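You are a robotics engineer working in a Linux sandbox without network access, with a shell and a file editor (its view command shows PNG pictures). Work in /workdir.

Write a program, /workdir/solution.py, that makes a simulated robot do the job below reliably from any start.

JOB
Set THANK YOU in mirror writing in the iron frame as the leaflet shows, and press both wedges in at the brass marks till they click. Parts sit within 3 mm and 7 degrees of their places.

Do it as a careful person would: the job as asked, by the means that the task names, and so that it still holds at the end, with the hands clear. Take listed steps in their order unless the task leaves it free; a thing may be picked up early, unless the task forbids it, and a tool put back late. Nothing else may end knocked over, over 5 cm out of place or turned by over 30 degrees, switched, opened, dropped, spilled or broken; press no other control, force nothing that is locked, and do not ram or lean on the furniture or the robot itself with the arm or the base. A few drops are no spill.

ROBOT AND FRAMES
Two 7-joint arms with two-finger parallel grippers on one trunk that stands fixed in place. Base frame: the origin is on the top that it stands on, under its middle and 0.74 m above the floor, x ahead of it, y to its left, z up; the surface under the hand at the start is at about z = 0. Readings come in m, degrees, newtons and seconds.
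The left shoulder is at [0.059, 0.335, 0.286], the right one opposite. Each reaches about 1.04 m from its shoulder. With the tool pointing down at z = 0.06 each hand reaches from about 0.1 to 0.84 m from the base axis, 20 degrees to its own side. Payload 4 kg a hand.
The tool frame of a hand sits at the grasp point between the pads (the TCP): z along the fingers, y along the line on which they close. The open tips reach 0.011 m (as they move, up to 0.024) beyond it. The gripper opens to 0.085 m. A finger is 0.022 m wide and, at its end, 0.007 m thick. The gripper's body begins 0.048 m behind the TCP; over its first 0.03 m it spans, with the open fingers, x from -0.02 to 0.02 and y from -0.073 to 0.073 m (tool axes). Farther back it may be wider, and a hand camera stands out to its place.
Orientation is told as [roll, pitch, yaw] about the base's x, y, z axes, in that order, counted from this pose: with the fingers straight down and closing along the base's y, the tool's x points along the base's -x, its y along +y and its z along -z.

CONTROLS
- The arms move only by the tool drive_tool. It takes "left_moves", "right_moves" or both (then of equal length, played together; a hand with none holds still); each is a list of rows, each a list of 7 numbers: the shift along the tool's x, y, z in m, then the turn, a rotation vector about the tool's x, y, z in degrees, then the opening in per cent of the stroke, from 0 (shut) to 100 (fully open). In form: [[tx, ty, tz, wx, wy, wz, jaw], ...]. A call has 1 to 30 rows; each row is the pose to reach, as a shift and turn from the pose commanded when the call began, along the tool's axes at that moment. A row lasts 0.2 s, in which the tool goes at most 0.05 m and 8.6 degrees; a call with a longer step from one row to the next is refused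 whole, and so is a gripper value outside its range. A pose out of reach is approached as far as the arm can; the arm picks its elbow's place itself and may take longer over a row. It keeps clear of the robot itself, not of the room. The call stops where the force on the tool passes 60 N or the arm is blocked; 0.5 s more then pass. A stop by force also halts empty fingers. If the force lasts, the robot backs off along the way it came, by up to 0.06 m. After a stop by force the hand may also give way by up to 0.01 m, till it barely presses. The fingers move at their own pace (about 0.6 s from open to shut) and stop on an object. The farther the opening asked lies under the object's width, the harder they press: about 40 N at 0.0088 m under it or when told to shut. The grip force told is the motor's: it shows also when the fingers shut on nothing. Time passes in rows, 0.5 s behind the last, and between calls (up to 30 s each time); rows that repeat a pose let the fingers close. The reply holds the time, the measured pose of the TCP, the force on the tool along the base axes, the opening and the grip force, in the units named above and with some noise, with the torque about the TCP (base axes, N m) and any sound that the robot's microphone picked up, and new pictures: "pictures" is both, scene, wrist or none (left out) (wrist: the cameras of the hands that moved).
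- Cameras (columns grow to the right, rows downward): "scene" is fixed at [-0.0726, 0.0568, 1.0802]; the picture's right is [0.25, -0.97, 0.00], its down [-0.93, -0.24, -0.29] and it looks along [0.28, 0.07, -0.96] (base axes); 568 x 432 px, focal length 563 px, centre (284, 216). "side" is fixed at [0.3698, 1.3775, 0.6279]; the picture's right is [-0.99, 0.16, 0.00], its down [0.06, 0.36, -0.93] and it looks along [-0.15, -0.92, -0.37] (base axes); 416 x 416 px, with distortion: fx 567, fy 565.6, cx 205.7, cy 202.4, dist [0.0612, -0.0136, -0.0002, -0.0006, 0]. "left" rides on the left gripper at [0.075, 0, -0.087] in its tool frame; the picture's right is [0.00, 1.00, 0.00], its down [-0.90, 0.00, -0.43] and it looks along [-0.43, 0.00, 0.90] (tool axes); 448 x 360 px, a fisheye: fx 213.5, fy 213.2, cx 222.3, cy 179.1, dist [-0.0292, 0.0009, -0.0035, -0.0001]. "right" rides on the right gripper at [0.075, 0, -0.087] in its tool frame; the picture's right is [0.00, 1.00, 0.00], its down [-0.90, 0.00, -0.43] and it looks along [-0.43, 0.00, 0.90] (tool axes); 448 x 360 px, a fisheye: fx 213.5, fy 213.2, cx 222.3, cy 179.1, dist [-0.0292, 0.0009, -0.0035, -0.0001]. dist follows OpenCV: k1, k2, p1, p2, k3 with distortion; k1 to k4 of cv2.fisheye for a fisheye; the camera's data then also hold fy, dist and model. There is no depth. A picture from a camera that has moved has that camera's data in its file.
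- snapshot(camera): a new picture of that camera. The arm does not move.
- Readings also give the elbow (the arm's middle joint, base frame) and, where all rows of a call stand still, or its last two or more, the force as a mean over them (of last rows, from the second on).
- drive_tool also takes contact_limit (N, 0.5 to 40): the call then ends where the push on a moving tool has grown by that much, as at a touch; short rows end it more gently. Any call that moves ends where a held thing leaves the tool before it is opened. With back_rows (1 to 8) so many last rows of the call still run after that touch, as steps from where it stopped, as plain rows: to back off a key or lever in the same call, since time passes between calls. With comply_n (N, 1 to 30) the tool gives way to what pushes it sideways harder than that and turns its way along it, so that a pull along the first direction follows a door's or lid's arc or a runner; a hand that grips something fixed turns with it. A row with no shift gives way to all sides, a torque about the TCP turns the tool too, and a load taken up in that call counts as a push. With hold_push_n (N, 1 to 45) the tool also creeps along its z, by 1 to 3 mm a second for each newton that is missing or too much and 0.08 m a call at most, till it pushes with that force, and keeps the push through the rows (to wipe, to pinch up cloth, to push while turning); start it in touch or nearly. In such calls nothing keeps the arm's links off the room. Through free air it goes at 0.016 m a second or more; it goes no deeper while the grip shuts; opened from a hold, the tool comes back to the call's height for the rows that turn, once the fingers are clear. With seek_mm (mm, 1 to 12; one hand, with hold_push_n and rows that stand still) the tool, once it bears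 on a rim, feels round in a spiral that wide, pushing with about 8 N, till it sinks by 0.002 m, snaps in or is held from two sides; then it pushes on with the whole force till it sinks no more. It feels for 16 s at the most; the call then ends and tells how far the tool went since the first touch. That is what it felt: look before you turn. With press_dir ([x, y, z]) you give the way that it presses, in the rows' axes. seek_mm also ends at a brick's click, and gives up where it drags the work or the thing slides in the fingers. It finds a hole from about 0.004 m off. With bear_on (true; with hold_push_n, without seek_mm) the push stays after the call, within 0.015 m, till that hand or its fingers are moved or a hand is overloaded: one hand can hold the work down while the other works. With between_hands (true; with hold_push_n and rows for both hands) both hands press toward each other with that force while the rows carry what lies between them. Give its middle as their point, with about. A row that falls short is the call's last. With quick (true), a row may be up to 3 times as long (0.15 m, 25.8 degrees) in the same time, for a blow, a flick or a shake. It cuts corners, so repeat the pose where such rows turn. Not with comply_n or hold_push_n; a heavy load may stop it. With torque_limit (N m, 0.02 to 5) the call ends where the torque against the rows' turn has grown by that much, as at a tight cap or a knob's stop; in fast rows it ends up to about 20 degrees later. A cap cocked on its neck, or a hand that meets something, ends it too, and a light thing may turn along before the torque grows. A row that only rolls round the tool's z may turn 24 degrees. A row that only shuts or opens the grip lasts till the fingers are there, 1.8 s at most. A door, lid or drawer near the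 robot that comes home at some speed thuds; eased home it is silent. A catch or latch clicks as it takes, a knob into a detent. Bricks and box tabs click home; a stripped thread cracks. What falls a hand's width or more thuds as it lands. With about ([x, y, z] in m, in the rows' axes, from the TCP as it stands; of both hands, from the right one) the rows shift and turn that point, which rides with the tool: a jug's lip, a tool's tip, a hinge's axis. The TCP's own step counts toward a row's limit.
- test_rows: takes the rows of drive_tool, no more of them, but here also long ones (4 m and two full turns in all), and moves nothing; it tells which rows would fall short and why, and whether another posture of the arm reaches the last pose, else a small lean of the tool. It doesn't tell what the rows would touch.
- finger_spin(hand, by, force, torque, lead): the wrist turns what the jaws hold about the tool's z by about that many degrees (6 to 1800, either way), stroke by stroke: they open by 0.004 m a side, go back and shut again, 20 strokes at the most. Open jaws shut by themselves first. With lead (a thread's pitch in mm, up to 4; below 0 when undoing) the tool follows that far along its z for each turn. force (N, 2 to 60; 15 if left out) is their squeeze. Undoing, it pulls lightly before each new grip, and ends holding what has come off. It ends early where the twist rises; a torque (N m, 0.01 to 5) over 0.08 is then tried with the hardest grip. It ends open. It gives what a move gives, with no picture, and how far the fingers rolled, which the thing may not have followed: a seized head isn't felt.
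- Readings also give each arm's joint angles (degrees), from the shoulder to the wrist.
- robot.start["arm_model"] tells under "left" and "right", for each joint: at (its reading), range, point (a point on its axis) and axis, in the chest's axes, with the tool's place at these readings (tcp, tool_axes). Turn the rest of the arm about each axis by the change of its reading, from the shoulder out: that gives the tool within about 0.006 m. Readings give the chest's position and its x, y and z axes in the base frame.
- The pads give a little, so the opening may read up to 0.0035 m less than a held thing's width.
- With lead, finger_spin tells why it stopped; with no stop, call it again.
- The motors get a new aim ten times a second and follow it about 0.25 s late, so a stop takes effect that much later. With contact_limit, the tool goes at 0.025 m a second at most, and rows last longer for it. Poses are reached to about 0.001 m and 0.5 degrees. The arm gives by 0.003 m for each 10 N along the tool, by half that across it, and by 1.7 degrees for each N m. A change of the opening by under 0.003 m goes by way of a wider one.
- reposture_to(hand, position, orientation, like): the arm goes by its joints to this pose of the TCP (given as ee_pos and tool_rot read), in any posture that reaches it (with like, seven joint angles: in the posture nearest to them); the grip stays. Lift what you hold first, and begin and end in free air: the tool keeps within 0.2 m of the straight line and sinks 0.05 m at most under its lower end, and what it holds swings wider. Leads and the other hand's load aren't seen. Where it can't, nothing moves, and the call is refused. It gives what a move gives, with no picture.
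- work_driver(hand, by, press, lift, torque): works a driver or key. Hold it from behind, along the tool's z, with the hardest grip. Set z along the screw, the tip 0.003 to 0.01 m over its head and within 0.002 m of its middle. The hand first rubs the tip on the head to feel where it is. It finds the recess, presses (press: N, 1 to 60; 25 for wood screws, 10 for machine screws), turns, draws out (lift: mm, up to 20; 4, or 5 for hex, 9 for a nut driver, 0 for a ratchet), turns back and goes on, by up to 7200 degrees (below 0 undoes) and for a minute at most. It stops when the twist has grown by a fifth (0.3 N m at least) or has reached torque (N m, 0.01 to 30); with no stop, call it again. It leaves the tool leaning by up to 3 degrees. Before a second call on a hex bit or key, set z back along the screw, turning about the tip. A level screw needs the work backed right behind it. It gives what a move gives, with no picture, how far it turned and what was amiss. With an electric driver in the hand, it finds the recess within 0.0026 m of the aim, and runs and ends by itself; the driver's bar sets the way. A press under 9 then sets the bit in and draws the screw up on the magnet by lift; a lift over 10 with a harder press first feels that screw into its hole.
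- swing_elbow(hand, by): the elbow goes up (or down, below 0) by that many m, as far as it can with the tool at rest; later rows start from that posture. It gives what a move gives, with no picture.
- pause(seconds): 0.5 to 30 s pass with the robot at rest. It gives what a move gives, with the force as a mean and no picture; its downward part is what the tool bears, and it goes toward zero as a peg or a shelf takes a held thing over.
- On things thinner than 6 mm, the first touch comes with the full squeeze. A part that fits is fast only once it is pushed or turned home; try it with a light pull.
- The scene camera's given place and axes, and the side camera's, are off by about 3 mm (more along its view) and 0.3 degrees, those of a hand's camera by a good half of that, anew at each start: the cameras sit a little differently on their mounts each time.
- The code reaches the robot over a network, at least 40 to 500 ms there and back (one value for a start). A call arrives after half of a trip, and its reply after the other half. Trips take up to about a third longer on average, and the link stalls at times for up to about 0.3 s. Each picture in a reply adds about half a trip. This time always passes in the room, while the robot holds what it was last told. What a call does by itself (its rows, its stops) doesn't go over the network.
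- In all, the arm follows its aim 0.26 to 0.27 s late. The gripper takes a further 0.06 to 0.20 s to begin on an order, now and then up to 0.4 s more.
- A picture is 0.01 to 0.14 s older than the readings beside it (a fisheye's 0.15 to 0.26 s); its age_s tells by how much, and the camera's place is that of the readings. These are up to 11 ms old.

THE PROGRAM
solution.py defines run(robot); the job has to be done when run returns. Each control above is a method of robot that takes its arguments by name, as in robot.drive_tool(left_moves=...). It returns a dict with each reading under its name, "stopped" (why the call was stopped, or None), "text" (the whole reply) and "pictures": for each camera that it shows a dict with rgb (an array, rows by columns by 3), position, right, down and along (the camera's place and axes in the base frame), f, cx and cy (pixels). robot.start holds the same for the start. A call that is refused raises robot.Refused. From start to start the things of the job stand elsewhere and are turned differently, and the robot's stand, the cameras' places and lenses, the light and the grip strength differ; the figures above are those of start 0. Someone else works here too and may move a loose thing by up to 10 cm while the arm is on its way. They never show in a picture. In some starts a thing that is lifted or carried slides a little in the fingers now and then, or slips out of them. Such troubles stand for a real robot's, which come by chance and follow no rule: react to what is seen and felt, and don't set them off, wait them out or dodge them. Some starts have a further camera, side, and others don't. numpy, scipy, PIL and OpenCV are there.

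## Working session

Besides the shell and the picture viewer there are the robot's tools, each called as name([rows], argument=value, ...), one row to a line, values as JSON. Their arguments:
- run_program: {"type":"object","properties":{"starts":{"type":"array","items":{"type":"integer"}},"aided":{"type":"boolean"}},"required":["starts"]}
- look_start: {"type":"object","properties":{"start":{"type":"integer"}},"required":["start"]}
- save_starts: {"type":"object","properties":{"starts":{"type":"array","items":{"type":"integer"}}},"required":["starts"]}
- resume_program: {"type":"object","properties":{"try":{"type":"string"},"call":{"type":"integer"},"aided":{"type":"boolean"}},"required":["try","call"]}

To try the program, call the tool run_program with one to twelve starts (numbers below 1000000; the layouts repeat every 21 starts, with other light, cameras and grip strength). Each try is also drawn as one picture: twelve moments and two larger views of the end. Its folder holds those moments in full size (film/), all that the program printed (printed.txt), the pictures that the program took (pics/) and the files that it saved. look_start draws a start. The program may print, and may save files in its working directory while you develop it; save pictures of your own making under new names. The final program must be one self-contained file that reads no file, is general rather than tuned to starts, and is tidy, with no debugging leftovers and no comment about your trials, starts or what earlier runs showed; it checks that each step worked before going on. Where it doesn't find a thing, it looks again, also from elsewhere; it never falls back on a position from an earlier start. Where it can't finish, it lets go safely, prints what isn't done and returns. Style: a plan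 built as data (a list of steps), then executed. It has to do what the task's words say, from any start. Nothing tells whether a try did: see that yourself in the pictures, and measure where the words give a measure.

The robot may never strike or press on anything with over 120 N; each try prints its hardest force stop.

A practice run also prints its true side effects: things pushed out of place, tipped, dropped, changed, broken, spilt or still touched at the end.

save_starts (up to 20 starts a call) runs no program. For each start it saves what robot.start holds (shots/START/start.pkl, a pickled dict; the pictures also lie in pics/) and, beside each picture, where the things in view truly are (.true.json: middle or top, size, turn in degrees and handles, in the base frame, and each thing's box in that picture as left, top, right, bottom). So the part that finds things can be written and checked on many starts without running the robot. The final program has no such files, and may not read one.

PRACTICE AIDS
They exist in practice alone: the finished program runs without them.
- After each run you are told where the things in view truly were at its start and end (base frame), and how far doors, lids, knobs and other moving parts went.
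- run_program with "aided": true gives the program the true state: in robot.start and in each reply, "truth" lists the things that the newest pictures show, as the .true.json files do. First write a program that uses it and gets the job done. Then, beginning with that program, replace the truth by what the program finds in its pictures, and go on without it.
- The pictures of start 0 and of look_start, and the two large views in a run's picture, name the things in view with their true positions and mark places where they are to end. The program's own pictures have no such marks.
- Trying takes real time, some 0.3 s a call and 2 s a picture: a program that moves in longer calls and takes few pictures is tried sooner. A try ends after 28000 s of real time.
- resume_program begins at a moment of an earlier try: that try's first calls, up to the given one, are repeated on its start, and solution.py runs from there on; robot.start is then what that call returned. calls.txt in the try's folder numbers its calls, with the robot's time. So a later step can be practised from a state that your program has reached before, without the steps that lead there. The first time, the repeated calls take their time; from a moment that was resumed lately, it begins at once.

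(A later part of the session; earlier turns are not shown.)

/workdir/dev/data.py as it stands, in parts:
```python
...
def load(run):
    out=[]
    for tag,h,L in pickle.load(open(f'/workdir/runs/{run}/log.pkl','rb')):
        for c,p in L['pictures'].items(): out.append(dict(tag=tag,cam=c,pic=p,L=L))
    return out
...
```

```bash
cd /workdir && grep -v '#' runs/008_start0/dev.txt | cut -c1-220 | sed -n 1,150p
```

```text
   0.0 > park left
   9.3 > survey
  12.6   look = v1 (3.4s)
  17.1   look = v2 (4.0s)
  21.1   look = v3 (4.0s)
  29.0   look = v4 (4.7s)
  38.8   look = v5 (3.2s)
  41.9   look = v6 (2.4s)
  47.1   look = v7 (2.6s)
  47.1 > park right
  56.3   look = v8 (2.9s)
  60.4   look = v9 (2.8s)
  66.7   look = v10 (2.7s)
  74.9   look = v11 (2.8s)
  79.8   look = v12 (2.8s)
  83.3   look = v13 (2.5s)
  86.6   look = v14 (3.0s)
  92.1   look = v15 (3.2s)
  92.1   discover = [<heart [269.6, -14.2, 20.5] yaw-67.4 t0 m0.08 l1.16> <O [-175.1, 158.1, 11.5] yaw89.6 t180 m0.06 l6.08> <heart [110.0, 102.1, 20.5] yaw-67.9 t0 m0.06 l2.09> <R [245.1, -64.3, 20.5] yaw1.2 t0 m0.19 l0
  92.1 > carry_out set block (K at -44, 30 mm)
  92.1   setting_hold <K [-54.8, -183.4, 11.5] yaw-148.0 t0 m0.11 l2.29> = <right w25 g6 a[0.0, 0.0, -1.0] p[4.0, 0.0, 26.0] ->[-43.9, 29.7, 25.3]> (0.0s)
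  92.1 > take <K [-54.8, -183.4, 11.5] yaw-148.0 t0 m0.11 l2.29> <right w25 g6 a[0.0, 0.0, -1.0] p[4.0, 0.0, 26.0] ->[-43.9, 29.7, 25.3]>
  92.1 > park left
 131.9   look = v16 (3.3s)
 131.9   refit <K [-54.8, -183.4, 11.5] yaw-148.0 t0 m0.11 l2.29> v16 = <K [-55.4, -183.5, 11.5] yaw-147.8 t0 m0.05 l2.29> (0.1s)
 131.9   read block  [12, 13, 14, 15, 16] <K [-55.1, -183.5, 11.5] yaw-148.0 t0 m0.11 l2.78> (0.4s)
 131.9   refit <K [-54.8, -183.4, 11.5] yaw-148.0 t0 m0.11 l2.29> v16 = <K [-55.4, -183.5, 11.5] yaw-147.8 t0 m0.05 l2.29> (0.0s)
 145.0   look = v17 (2.7s)
 145.0   grip [0.0, 0.0, 0.0] [0.0, 0.0, 0.0]
 157.6   let_go = <K [-43.2, 29.4, 25.8] yaw-0.0 t0 m0.00 l0.00> (4.7s)
 160.1   look = v18 (2.2s)
 160.1   refit <K [-43.9, 29.7, 25.3] yaw0.0 t0 m0.00 l0.00> v18 = <K [-43.3, 29.5, 25.3] yaw0.4 t0 m0.11 l0.00> (0.0s)
 160.1   carry_out = True (75.3s)
 160.1 > carry_out set block (N at -22, 30 mm)
 160.1 > inspect <N [-19.1, -124.9, 11.5] yaw-164.0 t0 m0.52 l0.25>
 164.8   look = v19 (3.0s)
 171.8   look = v20 (2.9s)
 171.8   read block thorough [19, 20] <N [-20.1, -121.5, 15.6] yaw13.6 t25 lean m0.12 l0.93> (4.3s)
 171.8   inspect = <N [-20.1, -121.5, 15.6] yaw13.6 t25 lean m0.12 l0.93> (18.4s)
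 171.8   turning_hold <N [-20.1, -121.5, 15.6] yaw13.6 t25 lean m0.12 l0.93> = <right w21 g6 a[0.0, -0.5, -0.87] p[0.0, 6.0, 18.0] ->[-15.0, -140.0, 11.5]> (1.0s)
 171.8 > take <N [-20.1, -121.5, 15.6] yaw13.6 t25 lean m0.12 l0.93> <right w21 g6 a[0.0, -0.5, -0.87] p[0.0, 6.0, 18.0] ->[-15.0, -140.0, 11.5]>
 180.0   look = v21 (2.9s)
 180.0   refit <N [-20.1, -121.5, 15.6] yaw13.6 t25 lean m0.12 l0.93> v21 = <N [-20.0, -121.7, 15.6] yaw13.7 t25 lean m0.11 l0.93> (0.0s)
 186.6 > put_down [-15.0, -140.0, 11.5]
 189.5   look = v22 (3.0s)
 189.5   grip [-2.3, 0.0, 2.3] [0.0, -0.8, -0.0]
 198.6   let_go = <N [-16.0, -140.0, 10.7] yaw-0.1 t0 m0.00 l0.00> (3.9s)
 201.0   look = v23 (2.5s)
 201.0   read block  [23] <N [-16.3, -136.7, 11.5] yaw0.2 t0 m0.11 l1.65> (0.4s)
 201.0   setting_hold <N [-16.3, -136.7, 11.5] yaw0.2 t0 m0.11 l1.65> = <right w25 g6 a[0.0, 0.0, -1.0] p[4.0, 0.0, 26.0] ->[-21.9, 29.7, 25.3]> (0.1s)
 201.0 > take <N [-16.3, -136.7, 11.5] yaw0.2 t0 m0.11 l1.65> <right w25 g6 a[0.0, 0.0, -1.0] p[4.0, 0.0, 26.0] ->[-21.9, 29.7, 25.3]>
 206.2   look = v24 (2.5s)
 206.2   refit <N [-16.3, -136.7, 11.5] yaw0.2 t0 m0.11 l1.65> v24 = <N [-15.9, -136.2, 11.5] yaw0.6 t0 m0.10 l1.65> (0.1s)
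 206.2   read block  [23, 24] <N [-16.0, -136.3, 11.5] yaw0.5 t0 m0.12 l1.44> (0.6s)
 206.2   refit <N [-16.3, -136.7, 11.5] yaw0.2 t0 m0.11 l1.65> v24 = <N [-15.9, -136.2, 11.5] yaw0.6 t0 m0.10 l1.65> (0.1s)
 216.6   look = v25 (2.9s)
 216.6   grip [0.0, 0.0, 0.0] [0.0, 0.0, 0.0]
 229.6   let_go = <N [-21.2, 29.5, 25.5] yaw0.1 t0 m0.00 l0.00> (8.9s)
 232.1   look = v26 (3.3s)
 232.1   refit <N [-21.9, 29.7, 25.3] yaw0.0 t0 m0.00 l0.00> v26 = <N [-21.5, 29.6, 25.3] yaw0.5 t0 m0.19 l0.00> (0.1s)
 232.1   carry_out = True (109.7s)
 232.1 > carry_out set block (A at 0, 30 mm)
 232.1   setting_hold <A [-116.4, -53.4, 20.5] yaw131.1 t0 m0.08 l2.05> = <right w25 g6 a[0.0, 0.0, -1.0] p[4.0, 0.0, 26.0] ->[0.1, 29.7, 25.3]> (0.0s)
 232.1 > take <A [-116.4, -53.4, 20.5] yaw131.1 t0 m0.08 l2.05> <right w25 g6 a[0.0, 0.0, -1.0] p[4.0, 0.0, 26.0] ->[0.1, 29.7, 25.3]>
 238.0   look = v27 (2.8s)
 238.0   refit <A [-116.4, -53.4, 20.5] yaw131.1 t0 m0.08 l2.05> v27 = <A [-116.4, -52.9, 20.5] yaw131.3 t0 m0.06 l2.05> (0.1s)
 238.0   read block  [12, 13, 14, 15, 27] <A [-116.5, -53.1, 20.5] yaw131.9 t0 m0.09 l2.38> (0.4s)
 238.0   refit <A [-116.4, -53.4, 20.5] yaw131.1 t0 m0.08 l2.05> v27 = <A [-116.4, -52.9, 20.5] yaw131.3 t0 m0.06 l2.05> (0.0s)
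 252.7   look = v28 (4.8s)
 252.7   grip [-1.1, 0.0, -0.3] [0.0, 1.6, 0.0]
 265.3   let_go = <A [1.0, 29.2, 25.9] yaw-0.0 t0 m0.00 l0.00> (3.9s)
 267.5   look = v29 (2.3s)
 267.5   refit <A [0.1, 29.7, 25.3] yaw0.0 t0 m0.00 l0.00> v29 = <A [1.1, 29.6, 25.3] yaw-0.5 t0 m0.13 l0.00> (0.0s)
 267.5   carry_out = True (57.0s)
 267.5 > carry_out set block (H at 23, 30 mm)
 267.5 > inspect <O [-175.1, 158.1, 11.5] yaw89.6 t180 m0.06 l6.08>
 270.9   look = v30 (2.8s)
 276.6   look = v31 (3.5s)
 276.6   read block thorough [30, 31] <U [-175.8, 159.8, 10.5] yaw0.0 t90 m0.04 l0.32> (1.8s)
 284.1   look = v32 (3.9s)
 284.1   read block thorough [30, 31, 32] <N [-175.7, 159.9, 10.5] yaw0.0 t90 m0.05 l0.31> (2.0s)
 288.3   look = v33 (3.2s)
 288.3   read block thorough [30, 31, 32, 33] <N [-175.8, 160.0, 10.5] yaw0.0 t90 m0.05 l0.34> (2.9s)
 293.6   look = v34 (2.3s)
 293.6   read block thorough [30, 31, 32, 33, 34] <N [-175.8, 159.9, 10.5] yaw0.0 t90 m0.05 l0.38> (1.6s)
 293.6   inspect = <N [-175.8, 159.9, 10.5] yaw0.0 t90 m0.05 l0.38> (46.7s)
 293.6   turning_hold <N [-175.8, 159.9, 10.5] yaw0.0 t90 m0.05 l0.38> = <right w25 g6 a[-0.87, 0.0, 0.5] p[19.0, 0.0, -7.0] ->[-105.0, 115.0, 19.5]> (0.5s)
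 293.6 > take <N [-175.8, 159.9, 10.5] yaw0.0 t90 m0.05 l0.38> <right w25 g6 a[-0.87, 0.0, 0.5] p[19.0, 0.0, -7.0] ->[-105.0, 115.0, 19.5]>
 301.2   look = v35 (2.6s)
 301.2   refit <N [-175.8, 159.9, 10.5] yaw0.0 t90 m0.05 l0.38> v35 = <N [-175.8, 160.5, 10.5] yaw0.0 t90 m0.03 l0.38> (0.0s)
 307.8 > put_down [-105.0, 115.0, 19.5]
 310.5   look = v36 (2.5s)
 310.5   grip [0.0, 0.0, 0.0] [0.0, 0.0, 0.0]
 319.5   let_go = <N [-106.5, 114.9, 19.3] yaw-64.3 t90 m0.00 l0.00> (4.6s)
 321.7   look = v37 (2.1s)
 321.7   read block  [37] <O [-107.3, 111.9, 20.5] yaw75.7 t180 m0.06 l5.04> (0.2s)
 321.7 > inspect <N [-106.5, 114.9, 19.3] yaw-64.3 t90 m0.00 l0.00>
 324.9   look = v38 (2.1s)
 334.8   look = v39 (4.1s)
 334.8   read block thorough [38, 39] <H [-106.5, 114.6, 20.0] yaw0.0 t90 m0.05 l0.94> (1.3s)
 334.8   inspect = <H [-106.5, 114.6, 20.0] yaw0.0 t90 m0.05 l0.94> (16.8s)
 334.8   turning_hold <H [-106.5, 114.6, 20.0] yaw0.0 t90 m0.05 l0.94> = <right w25 g6 a[-1.0, 0.0, -0.0] p[16.0, 0.0, 0.0] ->[-105.0, 115.0, 20.0]> (1.5s)
 334.8 > take <H [-106.5, 114.6, 20.0] yaw0.0 t90 m0.05 l0.94> <right w25 g6 a[-1.0, 0.0, -0.0] p[16.0, 0.0, 0.0] ->[-105.0, 115.0, 20.0]>
 342.4   look = v40 (3.9s)
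 342.4   refit <H [-106.5, 114.6, 20.0] yaw0.0 t90 m0.05 l0.94> v40 = <H [-106.7, 114.6, 20.0] yaw0.0 t90 m0.07 l0.94> (0.0s)
 349.0 > put_down [-105.0, 115.0, 20.0]
 351.1   look = v41 (3.1s)
 351.1   grip [0.0, 0.0, 0.0] [0.0, 0.0, 0.0]
 359.9   let_go = <H [-105.4, 114.5, 19.7] yaw-104.8 t90 m0.00 l0.00> (4.2s)
 362.2   look = v42 (2.5s)
 362.2   read block  [42] <O [-105.7, 113.7, 20.5] yaw-104.5 t180 m0.17 l2.17> (0.2s)
 362.2 > inspect <H [-105.4, 114.5, 19.7] yaw-104.8 t90 m0.00 l0.00>
 365.4   look = v43 (2.6s)
 371.0   look = v44 (3.0s)
 371.0   read block thorough [43, 44] <H [-105.5, 113.9, 20.0] yaw0.0 t90 m0.06 l0.89> (3.1s)
 371.0   inspect = <H [-105.5, 113.9, 20.0] yaw0.0 t90 m0.06 l0.89> (15.0s)
 371.0   turning_hold <H [-105.5, 113.9, 20.0] yaw0.0 t90 m0.06 l0.89> = <right w25 g6 a[-1.0, 0.0, -0.0] p[16.0, 0.0, 0.0] ->[-105.0, 115.0, 20.0]> (2.5s)
 371.0 > take <H [-105.5, 113.9, 20.0] yaw0.0 t90 m0.06 l0.89> <right w25 g6 a[-1.0, 0.0, -0.0] p[16.0, 0.0, 0.0] ->[-105.0, 115.0, 20.0]>
 377.7   look = v45 (2.4s)
 377.7   refit <H [-105.5, 113.9, 20.0] yaw0.0 t90 m0.06 l0.89> v45 = <H [-105.9, 114.0, 20.0] yaw0.0 t90 m0.08 l0.89> (0.1s)
 384.6 > put_down [-105.0, 115.0, 20.0]
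 386.6   look = v46 (2.7s)
 386.6   grip [0.0, 0.0, 0.0] [0.0, 0.0, 0.0]
 395.6   let_go = <H [-105.1, 115.4, 20.0] yaw-104.9 t90 m0.00 l0.00> (4.1s)
 397.9   look = v47 (2.2s)
 397.9   read block  [47] <O [-105.6, 114.9, 20.5] yaw-104.9 t180 m0.16 l2.25> (0.3s)
 397.9 > inspect <H [-105.1, 115.4, 20.0] yaw-104.9 t90 m0.00 l0.00>
 401.2   look = v48 (2.5s)
 405.1   look = v49 (2.6s)
 405.1   read block thorough [48, 49] <H [-105.3, 115.5, 20.0] yaw0.0 t90 m0.06 l0.85> (1.6s)
 405.1   inspect = <H [-105.3, 115.5, 20.0] yaw0.0 t90 m0.06 l0.85> (11.6s)
 405.1   turning_hold <H [-105.3, 115.5, 20.0] yaw0.0 t90 m0.06 l0.85> = <right w25 g6 a[-1.0, 0.0, -0.0] p[16.0, 0.0, 0.0] ->[-105.0, 115.0, 20.0]> (1.4s)
 405.1 > take <H [-105.3, 115.5, 20.0] yaw0.0 t90 m0.06 l0.85> <right w25 g6 a[-1.0, 0.0, -0.0] p[16.0, 0.0, 0.0] ->[-105.0, 115.0, 20.0]>
 411.6   look = v50 (2.2s)
 411.6   refit <H [-105.3, 115.5, 20.0] yaw0.0 t90 m0.06 l0.85> v50 = <H [-105.7, 115.5, 20.0] yaw0.0 t90 m0.07 l0.85> (0.1s)
 418.4 > put_down [-105.0, 115.0, 20.0]
 420.5   look = v51 (2.3s)
 420.5   grip [0.0, 0.0, 0.0] [0.0, 0.0, 0.0]
 430.1   let_go = <H [-105.1, 115.1, 20.0] yaw3.7 t90 m0.00 l0.00> (4.3s)
 432.8   look = v52 (2.4s)
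 432.8   read block  [52] <O [-105.2, 115.4, 20.5] yaw74.5 t180 m0.15 l2.53> (0.4s)
 432.8 > inspect <H [-105.1, 115.1, 20.0] yaw3.7 t90 m0.00 l0.00>
 435.9   look = v53 (2.6s)
 440.2   look = v54 (2.5s)
 440.2   read block thorough [53, 54] <H [-104.9, 115.7, 20.0] yaw0.0 t90 m0.06 l0.83> (1.5s)
 440.2   inspect = <H [-104.9, 115.7, 20.0] yaw0.0 t90 m0.06 l0.83> (10.9s)
 440.2   turning_hold <H [-104.9, 115.7, 20.0] yaw0.0 t90 m0.06 l0.83> = <right w25 g6 a[-1.0, 0.0, -0.0] p[16.0, 0.0, 0.0] ->[-105.0, 115.0, 20.0]> (1.5s)
 440.2 > take <H [-104.9, 115.7, 20.0] yaw0.0 t90 m0.06 l0.83> <right w25 g6 a[-1.0, 0.0, -0.0] p[16.0, 0.0, 0.0] ->[-105.0, 115.0, 20.0]>
 446.7   look = v55 (1.9s)
 446.7   refit <H [-104.9, 115.7, 20.0] yaw0.0 t90 m0.06 l0.83> v55 = <H [-104.9, 115.8, 20.0] yaw0.0 t90 m0.08 l0.83> (0.0s)
```

```bash
cd /workdir && cat dev/truth.py dev/geo.py dev/data.py; ls shots/0 shots/0/pics; python - <<'E'
import json,glob
f=sorted(glob.glob('shots/0/pics/*scene*true.json'))[0]
d=json.load(open(f)); print(type(d)); 
for x in (d if isinstance(d,list) else d.get('things',d))[:30]: print(x)
E
```

```text
import json,glob,sys,pickle
def truth(s):
    T={}
    for f in sorted(glob.glob(f'shots/{s}/pics/*.true.json')):
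        for t in json.load(open(f))['things']:
            T[(t['name'],tuple(t['centre']))]=t
    return list(T.values())
if __name__=='__main__':
  for s in map(int,sys.argv[1:]):
    st=pickle.load(open(f'shots/{s}/start.pkl','rb'))
    print('==',s,list(st['pictures']),st['left_ee_pos'],st['right_ee_pos'],st['chest position'])
    for t in sorted(truth(s),key=lambda t:t['name']):
        print('  ',t['name'].replace('letter ','').replace(' block',''),t['centre'],t['yaw'],t['tilt'],t['foot_top_z'],{k:v for k,v in t.items() if k not in('name','centre','yaw','tilt','foot_top_z','box','size')} or '')
import numpy as np,cv2,pickle,json
def proj(p,X):
    d=np.asarray(X,float)-np.array(p['position']); x=d@np.array(p['right']); y=d@np.array(p['down']); z=d@np.array(p['along'])
    fy=p.get('fy',p['f'])
    if p.get('model')=='fisheye':
        r=np.hypot(x,y)+1e-12; t=np.arctan2(r,z); k=p['dist']; td=t*(1+k[0]*t**2+k[1]*t**4+k[2]*t**6+k[3]*t**8)
        return np.stack([p['cx']+p['f']*td*x/r,p['cy']+fy*td*y/r],-1)
    x=x/z;y=y/z
    if p.get('model')=='radial':
        k=p['dist']; r2=x*x+y*y; s=1+k[0]*r2+k[1]*r2*r2+k[4]*r2**3
        x,y=x*s+2*k[2]*x*y+k[3]*(r2+2*x*x),y*s+k[2]*(r2+2*y*y)+2*k[3]*x*y
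    return np.stack([p['cx']+p['f']*x,p['cy']+fy*y],-1)
def ortho(p,o,U,V,ur,vr,res):
    u=np.arange(ur[0],ur[1],res); v=np.arange(vr[1],vr[0],-res)
    X=np.array(o)+u[None,:,None]*np.array(U)+v[:,None,None]*np.array(V)
    m=proj(p,X).astype(np.float32)
    return cv2.remap(p['rgb'],m[...,0],m[...,1],cv2.INTER_CUBIC)
A={0,5,6,11,19}
def work(s):
    if s%21 in A: return np.array([.298,.109,0]),np.array([0,-1.,0]),np.array([1.,0,0])
    c=np.sqrt(.5); return np.array([.346,-.136,0]),np.array([c,-c,0]),np.array([c,c,0])
def grid(im,ur,vr,res,step):
    im=im.copy()
    for u in np.arange(np.ceil(ur[0]/step)*step,ur[1],step):
        x=int(round((u-ur[0])/res)); im[::4,min(x,im.shape[1]-1)]=(255,255,0); cv2.putText(im,f'{u:.2f}',(x+2,12),0,.4,(255,255,0))
    for v in np.arange(np.ceil(vr[0]/step)*step,vr[1],step):
        y=int(round((vr[1]-v)/res)); im[min(y,im.shape[0]-1),::4]=(255,255,0); cv2.putText(im,f'{v:.2f}',(2,y-2),0,.4,(255,255,0))
    return im
import pickle,cv2,numpy as np
def load(run):
    out=[]
    for tag,h,L in pickle.load(open(f'/workdir/runs/{run}/log.pkl','rb')):
        for c,p in L['pictures'].items(): out.append(dict(tag=tag,cam=c,pic=p,L=L))
    return out
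def sheet(ims,cols,s=1,out='/workdir/view/a.png',labels=None):
    ims=[np.ascontiguousarray(cv2.resize(i,None,fx=s,fy=s,interpolation=cv2.INTER_CUBIC if s>1 else cv2.INTER_AREA)) for i in ims]
    h=max(i.shape[0] for i in ims); w=max(i.shape[1] for i in ims); rows=(len(ims)+cols-1)//cols
    S=np.zeros((rows*h,cols*w,3),np.uint8)
    for k,i in enumerate(ims):
        if i.ndim==2: i=np.dstack([i]*3)
        if labels: cv2.putText(i,str(labels[k]),(2,12),0,.45,(255,255,0),1)
        S[k//cols*h:k//cols*h+i.shape[0],k%cols*w:k%cols*w+i.shape[1]]=i
    cv2.imwrite(out,S[...,::-1])
shots/0:
pics
start.pkl

shots/0/pics:
000_left.json
000_left.png
000_left.true.json
000_right.json
000_right.png
000_right.true.json
000_scene.json
000_scene.png
000_scene.true.json
000_side.json
000_side.png
000_side.true.json
<class 'dict'>
{'name': 'letter t block', 'centre': [0.13, 0.24, 0.012], 'size': [0.02, 0.025, 0.023], 'yaw': 66.0, 'tilt': 0, 'foot_top_z': [0.0, 0.023], 'box': [206, 252, 223, 270]}
{'name': 'letter h block', 'centre': [0.458, 0.284, 0.011], 'size': [0.022, 0.025, 0.023], 'yaw': -152.0, 'tilt': 90, 'foot_top_z': [0.0, 0.022], 'box': [231, 101, 245, 117]}
{'name': 'letter a block', 'centre': [0.245, 0.225, 0.021], 'size': [0.023, 0.025, 0.023], 'yaw': 42.0, 'tilt': 0, 'foot_top_z': [0.009, 0.032], 'box': [229, 198, 246, 216]}
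{'name': 'letter n block', 'centre': [0.176, 0.129, 0.015], 'size': [0.021, 0.025, 0.023], 'yaw': -77.0, 'tilt': 23, 'foot_top_z': [0.0, 0.031], 'box': [270, 244, 282, 259]}
{'name': 'letter k block', 'centre': [0.115, 0.163, 0.012], 'size': [0.023, 0.025, 0.023], 'yaw': 122.0, 'tilt': 0, 'foot_top_z': [0.0, 0.023], 'box': [243, 269, 258, 287]}
{'name': 'spacing bar', 'centre': [0.379, 0.349, 0.016], 'size': [0.109, 0.012, 0.014], 'yaw': 7.0, 'tilt': 0, 'foot_top_z': [0.009, 0.023], 'box': [190, 109, 206, 159]}
{'name': 'heart block', 'centre': [0.4, -0.001, 0.021], 'size': [0.022, 0.025, 0.023], 'yaw': -159.0, 'tilt': 0, 'foot_top_z': [0.009, 0.032], 'box': [358, 156, 373, 170]}
{'name': 'letter y block', 'centre': [0.204, -0.042, 0.021], 'size': [0.023, 0.025, 0.023], 'yaw': 61.0, 'tilt': 0, 'foot_top_z': [0.009, 0.032], 'box': [356, 250, 375, 268]}
{'name': 'letter o block', 'centre': [0.389, 0.286, 0.021], 'size': [0.022, 0.025, 0.023], 'yaw': 115.0, 'tilt': 0, 'foot_top_z': [0.009, 0.032], 'box': [222, 127, 235, 144]}
{'name': 'letter u block', 'centre': [0.212, 0.322, 0.021], 'size': [0.021, 0.025, 0.023], 'yaw': -143.0, 'tilt': 0, 'foot_top_z': [0.009, 0.032], 'box': [178, 202, 194, 219]}
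{'name': 'heart block', 'centre': [0.284, -0.161, 0.021], 'size': [0.022, 0.025, 0.023], 'yaw': -156.0, 'tilt': 0, 'foot_top_z': [0.009, 0.032], 'box': [425, 228, 442, 243]}
{'name': 'spacing bar', 'centre': [0.42, -0.169, 0.016], 'size': [0.109, 0.012, 0.014], 'yaw': 3.0, 'tilt': 0, 'foot_top_z': [0.009, 0.023], 'box': [442, 148, 455, 200]}
{'name': 'brass wedge', 'centre': [0.344, 0.218, 0.023], 'size': [0.024, 0.009, 0.028], 'yaw': -162.0, 'tilt': 0, 'foot_top_z': [0.009, 0.037], 'box': [252, 154, 257, 170]}
{'name': 'brass wedge', 'centre': [0.393, 0.105, 0.023], 'size': [0.024, 0.009, 0.028], 'yaw': -155.0, 'tilt': 0, 'foot_top_z': [0.009, 0.037], 'box': [311, 145, 318, 161]}
{'name': 'iron type frame', 'centre': [0.298, 0.109, 0.017], 'size': [0.135, 0.108, 0.016], 'yaw': -90.0, 'tilt': 0, 'foot_top_z': [0.009, 0.025], 'box': [262, 163, 340, 231]}
{'name': 'type setting leaflet', 'centre': [0.573, 0.109, 0.133], 'size': [0.42, 0.193, 0.265], 'yaw': -90.0, 'tilt': 0, 'foot_top_z': [0.0, 0.265], 'box': [225, 0, 449, 144]}
```

```bash
cd /workdir && cat dev/t_find.py; sed -n 1,130p runs/008_start0/dev.txt | cut -c1-200 | sed -n 60,130p
```

```text
import sys; sys.path.insert(0,'/workdir/dev')
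from t_cal import *; from data import sheet
def nm(t):
    n=t['name']; return n[7].upper() if n.startswith('letter') else 'heart' if 'heart' in n else 'bar' if 'bar' in n else 'wedge' if 'wedge' in n else None
def vis(c): return np.clip(128+np.dstack([c[...,0]*90-c[...,1]*30,c[...,1]*70,-c[...,0]*90-c[...,1]*30]),0,255).astype(np.uint8)
def show(p,S,F):
    l=p.labels(S,F); d=p.draw(l,p.colours(S,l),0); w=(.5+.5*p.weight)[...,None]
    return np.vstack([(vis(p.colour)*w).astype(np.uint8),vis(d),vis((p.colour-d)*2*p.weight[...,None])])
def prep(run):
    log=pickle.load(open(f'/workdir/runs/{run}/log.pkl','rb'))
    F0=frame_guesses(View(log[0][3]['pictures']['scene']))[0][1]; M={}; Fs=[]
    for h in HANDS:
        F,M[h],q=calibrate([mkview(e) for e in log if e[:2]==('frame',h)],F0); Fs.append(F)
    o,U,V=work(int(run[9:])); W=pose(o,np.column_stack([U,V,Z]))
    room=Room(blend(*Fs,.5))
    vs=[(e[0],mkview(e,M[e[1]])) for e in log if e[0] in('frame','survey','close')]
    ok=room.locate_leaflet([v for t,v in vs if t=='survey'])
    print(run,'frames',[np.round([*(inverse(W)@F)[:2,3]*1e3,heading((inverse(W)@F)[:,0])],2).tolist() for F in Fs],'leaflet',ok,np.round(room.local(room.leaflet[:3,3])*1e3))
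    for t,v in vs: room.hide_leaflet(v)
    T={}
    for e in log:
        for t in e[3].get('truth',[]):
            if nm(t): T[nm(t),round(t['centre'][0],2),round(t['centre'][1],2)]=t
    return room,vs,list(T.values())
def report(parts,T,room,all=False):
    for t in T:
        p=min(parts,key=lambda p:np.linalg.norm(p.place-t['centre'])); d=(p.place-t['centre'])*1e3
        dy=wrap(heading(p.pose[:,0])-t['yaw']); dy=(dy+90)%180-90 if len(symmetries(p.name))>1 else dy
        bad=p.name!=nm(t) or np.abs(d).max()>2 or abs(p.tilt-t['tilt'])>4 or (abs(dy)>4 and t['tilt']<60)
        if bad or all: print('  ','BAD' if bad else '',nm(t),t['tilt'],np.round(room.local(np.array(t['centre']))[:2],2),'->',p.name,np.round(d,1),'yaw',round(dy),'tilt',round(p.tilt),'flat',p.flat,'mis',round(p.misfit,2),'lead',round(p.lead,2))
    for p in parts:
        if min(np.linalg.norm(p.place-t['centre']) for t in T)>.01: print('   extra',p.name,np.round(room.local(p.place),3),round(p.misfit,2))
if __name__=='__main__':
  for run in sys.argv[1:]:
    room,vs,T=prep(run); f=Finder(room); t=time.time()
    views=[v for tag,v in vs if tag!='close']
    parts=f.discover(views,[],((-.45,.45),(-.3,.3))); print(len(parts),round(time.time()-t,1),'s')
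    report(parts,T,room)
    ims=[]; allv=[v for tag,v in vs]; print(' thorough')
    for t in T:
        p=min(parts,key=lambda p:np.linalg.norm(p.place-t['centre']))
        if not t['tilt'] and p.name==nm(t) and p.tilt<3 and p.name!='wedge': continue
        known=[q for q in parts if q is not p]; t0=time.time()
        q=f.read(kind_of(p.name),p.place,heading(p.pose[:,0]),allv,known,True)
        report([q],[t],room,True); tt=time.time()-t0
        for pa in f.patches(allv,q.shape,q.pose,known,4): ims.append(cv2.resize(show(pa,q.shape,q.pose),(110,330)))
    print(' last took',round(tt,1))
    sheet(ims,16)
 143.9     #65 drive r n22 c [-40.1, 30.0, 90.9] w24.8 F[0.1, -0.3, -0.2]  
 145.0   look = v17 (2.7s)
 145.0   grip [0.0, 0.0, 0.0] [0.0, 0.0, 0.0]
 146.3     #68 drive r n2 c [-36.2, 27.1, 78.3] w24.8 F[0.0, -0.5, -0.2]  
 148.7     #69 drive r n9 c3 [-37.9, 28.1, 52.6] w24.8 F[-0.4, -0.9, -0.6]  
 150.4     #70 drive r n6 c2 [-37.3, 29.4, 53.0] w24.8 F[-0.5, -0.8, -0.7] stopped in row 5 (right hand): the force on the tool changed by as much as was asked; the commanded pose now lies on the row'
 152.2     #71 drive r n9 c3 [-40.5, 29.1, 52.8] w24.8 F[0.2, -0.2, 0.6] stopped in row 6 (right hand): the force on the tool changed by as much as was asked; the commanded pose now lies on the row's 
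 153.6     #72 drive r n6 c3 [-40.2, 29.3, 51.0] w24.8 F[0.8, -0.5, 0.7] stopped in row 4 (right hand): the force on the tool changed by as much as was asked; the commanded pose now lies on the row's 
 154.6     #73 drive r n1 c [-40.2, 29.3, 51.0] w28.7 F[-0.2, 0.4, -0.2]  
 156.2     #74 drive r n4 c [-39.9, 29.8, 62.9] w28.7 F[0.5, 0.9, -0.4]  
 157.6     #75 drive r n4 c [-39.6, 29.5, 106.7] w28.7 F[-0.5, 0.1, 0.1]  
 157.6   let_go = <K [-43.2, 29.4, 25.8] yaw-0.0 t0 m0.00 l0.00> (4.7s)
 159.0     #76 drive r n1 c [-39.6, 29.4, 106.2] w85.2 F[1.3, 0.3, 0.1]  
 160.1   look = v18 (2.2s)
 160.1   refit <K [-43.9, 29.7, 25.3] yaw0.0 t0 m0.00 l0.00> v18 = <K [-43.3, 29.5, 25.3] yaw0.4 t0 m0.11 l0.00> (0.0s)
 160.1   carry_out = True (75.3s)
 160.1 > carry_out set block (N at -22, 30 mm)
 160.1 > inspect <N [-19.1, -124.9, 11.5] yaw-164.0 t0 m0.52 l0.25>
 161.9     #79 swing r n0 c [-39.8, 29.3, 106.5] w85.2 F[0.0, -0.8, 0.4]  {'right hand out of reach, approached as far as the arm can': 'row 1'}
 163.8     #80 drive r n6 c [1.8, -118.8, 89.1] w85.2 F[0.3, 0.7, -0.9]  
 164.8   look = v19 (3.0s)
 170.7     #83 drive r n25 c [-21.1, -126.5, 91.0] w85.2 F[0.1, 0.2, -0.4]  
 171.8   look = v20 (2.9s)
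 171.8   read block thorough [19, 20] <N [-20.1, -121.5, 15.6] yaw13.6 t25 lean m0.12 l0.93> (4.3s)
 171.8   inspect = <N [-20.1, -121.5, 15.6] yaw13.6 t25 lean m0.12 l0.93> (18.4s)
 171.8   turning_hold <N [-20.1, -121.5, 15.6] yaw13.6 t25 lean m0.12 l0.93> = <right w21 g6 a[0.0, -0.5, -0.87] p[0.0, 6.0, 18.0] ->[-15.0, -140.0, 11.5]> (1.0s)
 171.8 > take <N [-20.1, -121.5, 15.6] yaw13.6 t25 lean m0.12 l0.93> <right w21 g6 a[0.0, -0.5, -0.87] p[0.0, 6.0, 18.0] ->[-15.0, -140.0, 11.5]>
 178.9     #86 drive r n13 c [-19.5, -122.8, 91.1] w60.4 F[0.5, -0.4, -0.2]  
 180.0   look = v21 (2.9s)
 180.0   refit <N [-20.1, -121.5, 15.6] yaw13.6 t25 lean m0.12 l0.93> v21 = <N [-20.0, -121.7, 15.6] yaw13.7 t25 lean m0.11 l0.93> (0.0s)
 181.4     #89 drive r n3 c [-19.0, -124.1, 63.9] w33.5 F[-0.3, -0.0, 0.1]  
 183.0     #90 drive r n5 c4 [-19.9, -125.1, 39.7] w33.5 F[-0.2, 0.3, 0.4]  
 184.2     #91 drive r n3 c4 [-19.6, -122.5, 34.8] w33.5 F[-0.4, 0.6, 0.6]  
 185.2     #92 drive r n1 c [-19.6, -122.5, 34.7] w21.8 F[0.4, 0.5, 0.3]  
 186.6     #93 drive r n4 c [-19.0, -122.1, 90.4] w21.4 F[-0.0, 0.8, 0.1]  
 186.6 > put_down [-15.0, -140.0, 11.5]
 188.4     #94 drive r n6 c [-15.6, -133.7, 74.0] w21.4 F[0.3, -0.5, -1.0]  
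 189.5   look = v22 (3.0s)
 189.5   grip [-2.3, 0.0, 2.3] [0.0, -0.8, -0.0]
 190.8     #97 drive r n2 c [-14.1, -129.9, 59.3] w21.4 F[-0.5, 0.3, -0.1]  
 192.6     #98 drive r n6 c3 [-15.3, -129.8, 33.4] w21.4 F[-0.1, -0.3, 0.5]  
 194.5     #99 drive r n9 c2 [-16.0, -129.8, 29.3] w21.4 F[0.5, 0.7, 0.3] stopped in row 7 (right hand): the force on the tool changed by as much as was asked; the commanded pose now lies on the row's
 195.8     #100 drive r n1 c [-16.1, -129.8, 29.2] w33.2 F[-0.5, -0.0, -0.3]  
 197.2     #101 drive r n4 c [-16.1, -129.0, 41.7] w33.2 F[0.4, 0.0, -0.5]  
 198.6     #102 drive r n4 c [-15.6, -129.7, 85.7] w33.2 F[0.2, 0.0, 0.0]  
 198.6   let_go = <N [-16.0, -140.0, 10.7] yaw-0.1 t0 m0.00 l0.00> (3.9s)
 200.0     #103 drive r n1 c [-15.4, -129.8, 85.4] w85.4 F[0.1, 0.5, -0.9]  
 201.0   look = v23 (2.5s)
 201.0   read block  [23] <N [-16.3, -136.7, 11.5] yaw0.2 t0 m0.11 l1.65> (0.4s)
 201.0   setting_hold <N [-16.3, -136.7, 11.5] yaw0.2 t0 m0.11 l1.65> = <right w25 g6 a[0.0, 0.0, -1.0] p[4.0, 0.0, 26.0] ->[-21.9, 29.7, 25.3]> (0.1s)
 201.0 > take <N [-16.3, -136.7, 11.5] yaw0.2 t0 m0.11 l1.65> <right w25 g6 a[0.0, 0.0, -1.0] p[4.0, 0.0, 26.0] ->[-21.9, 29.7, 25.3]>
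 205.1     #106 drive r n15 c [-13.3, -136.6, 91.0] w60.3 F[0.2, 0.3, -0.3]  
 206.2   look = v24 (2.5s)
 206.2   refit <N [-16.3, -136.7, 11.5] yaw0.2 t0 m0.11 l1.65> v24 = <N [-15.9, -136.2, 11.5] yaw0.6 t0 m0.10 l1.65> (0.1s)
 206.2   read block  [23, 24] <N [-16.0, -136.3, 11.5] yaw0.5 t0 m0.12 l1.44> (0.6s)
 206.2   refit <N [-16.3, -136.7, 11.5] yaw0.2 t0 m0.11 l1.65> v24 = <N [-15.9, -136.2, 11.5] yaw0.6 t0 m0.10 l1.65> (0.1s)
 208.0     #109 drive r n3 c [-11.7, -135.8, 66.9] w37.1 F[0.2, -0.2, 0.7]  
 209.7     #110 drive r n5 c4 [-12.9, -137.0, 42.7] w37.1 F[0.6, -0.4, -0.5]  
 210.9     #111 drive r n3 c4 [-12.7, -136.1, 36.7] w37.1 F[0.1, -1.1, -0.5]  
 212.1     #112 drive r n1 c [-12.7, -135.1, 37.7] w24.8 F[0.3, -0.5, 0.4]  
 213.5     #113 drive r n4 c [-12.4, -134.9, 92.7] w24.8 F[0.5, -0.3, -0.4]  
 215.6     #114 drive r n7 c [-17.5, 28.1, 91.5] w24.8 F[0.3, 0.3, 0.1]  
 216.6   look = v25 (2.9s)
 216.6   grip [0.0, 0.0, 0.0] [0.0, 0.0, 0.0]
 217.9     #117 drive r n2 c [-14.9, 27.8, 79.0] w24.8 F[0.4, 0.0, 0.5]  
 220.3     #118 drive r n9 c3 [-15.7, 27.2, 52.7] w24.8 F[-0.4, 0.5, 0.0]  
 222.2     #119 drive r n6 c2 [-15.5, 29.6, 53.5] w24.8 F[-0.3, -0.6, 0.2] stopped in row 6 (right hand): the force on the tool changed by as much as was asked; the commanded pose now lies on the row'
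 223.9     #120 drive r n9 c3 [-17.5, 29.5, 54.3] w24.8 F[-0.8, -0.7, -0.4] stopped in row 6 (right hand): the force on the tool changed by as much as was asked; the commanded pose now lies on the row
 225.4     #121 drive r n6 c3 [-17.7, 29.5, 51.7] w24.8 F[1.1, -0.4, 1.0] stopped in row 5 (right hand): the force on the tool changed by as much as was asked; the commanded pose now lies on the row's
 226.8     #122 drive r n1 c [-17.7, 29.5, 51.6] w28.7 F[-0.4, -0.2, -0.1]  
 228.2     #123 drive r n4 c [-17.0, 29.4, 63.8] w28.7 F[1.5, 0.4, 0.7]  
```

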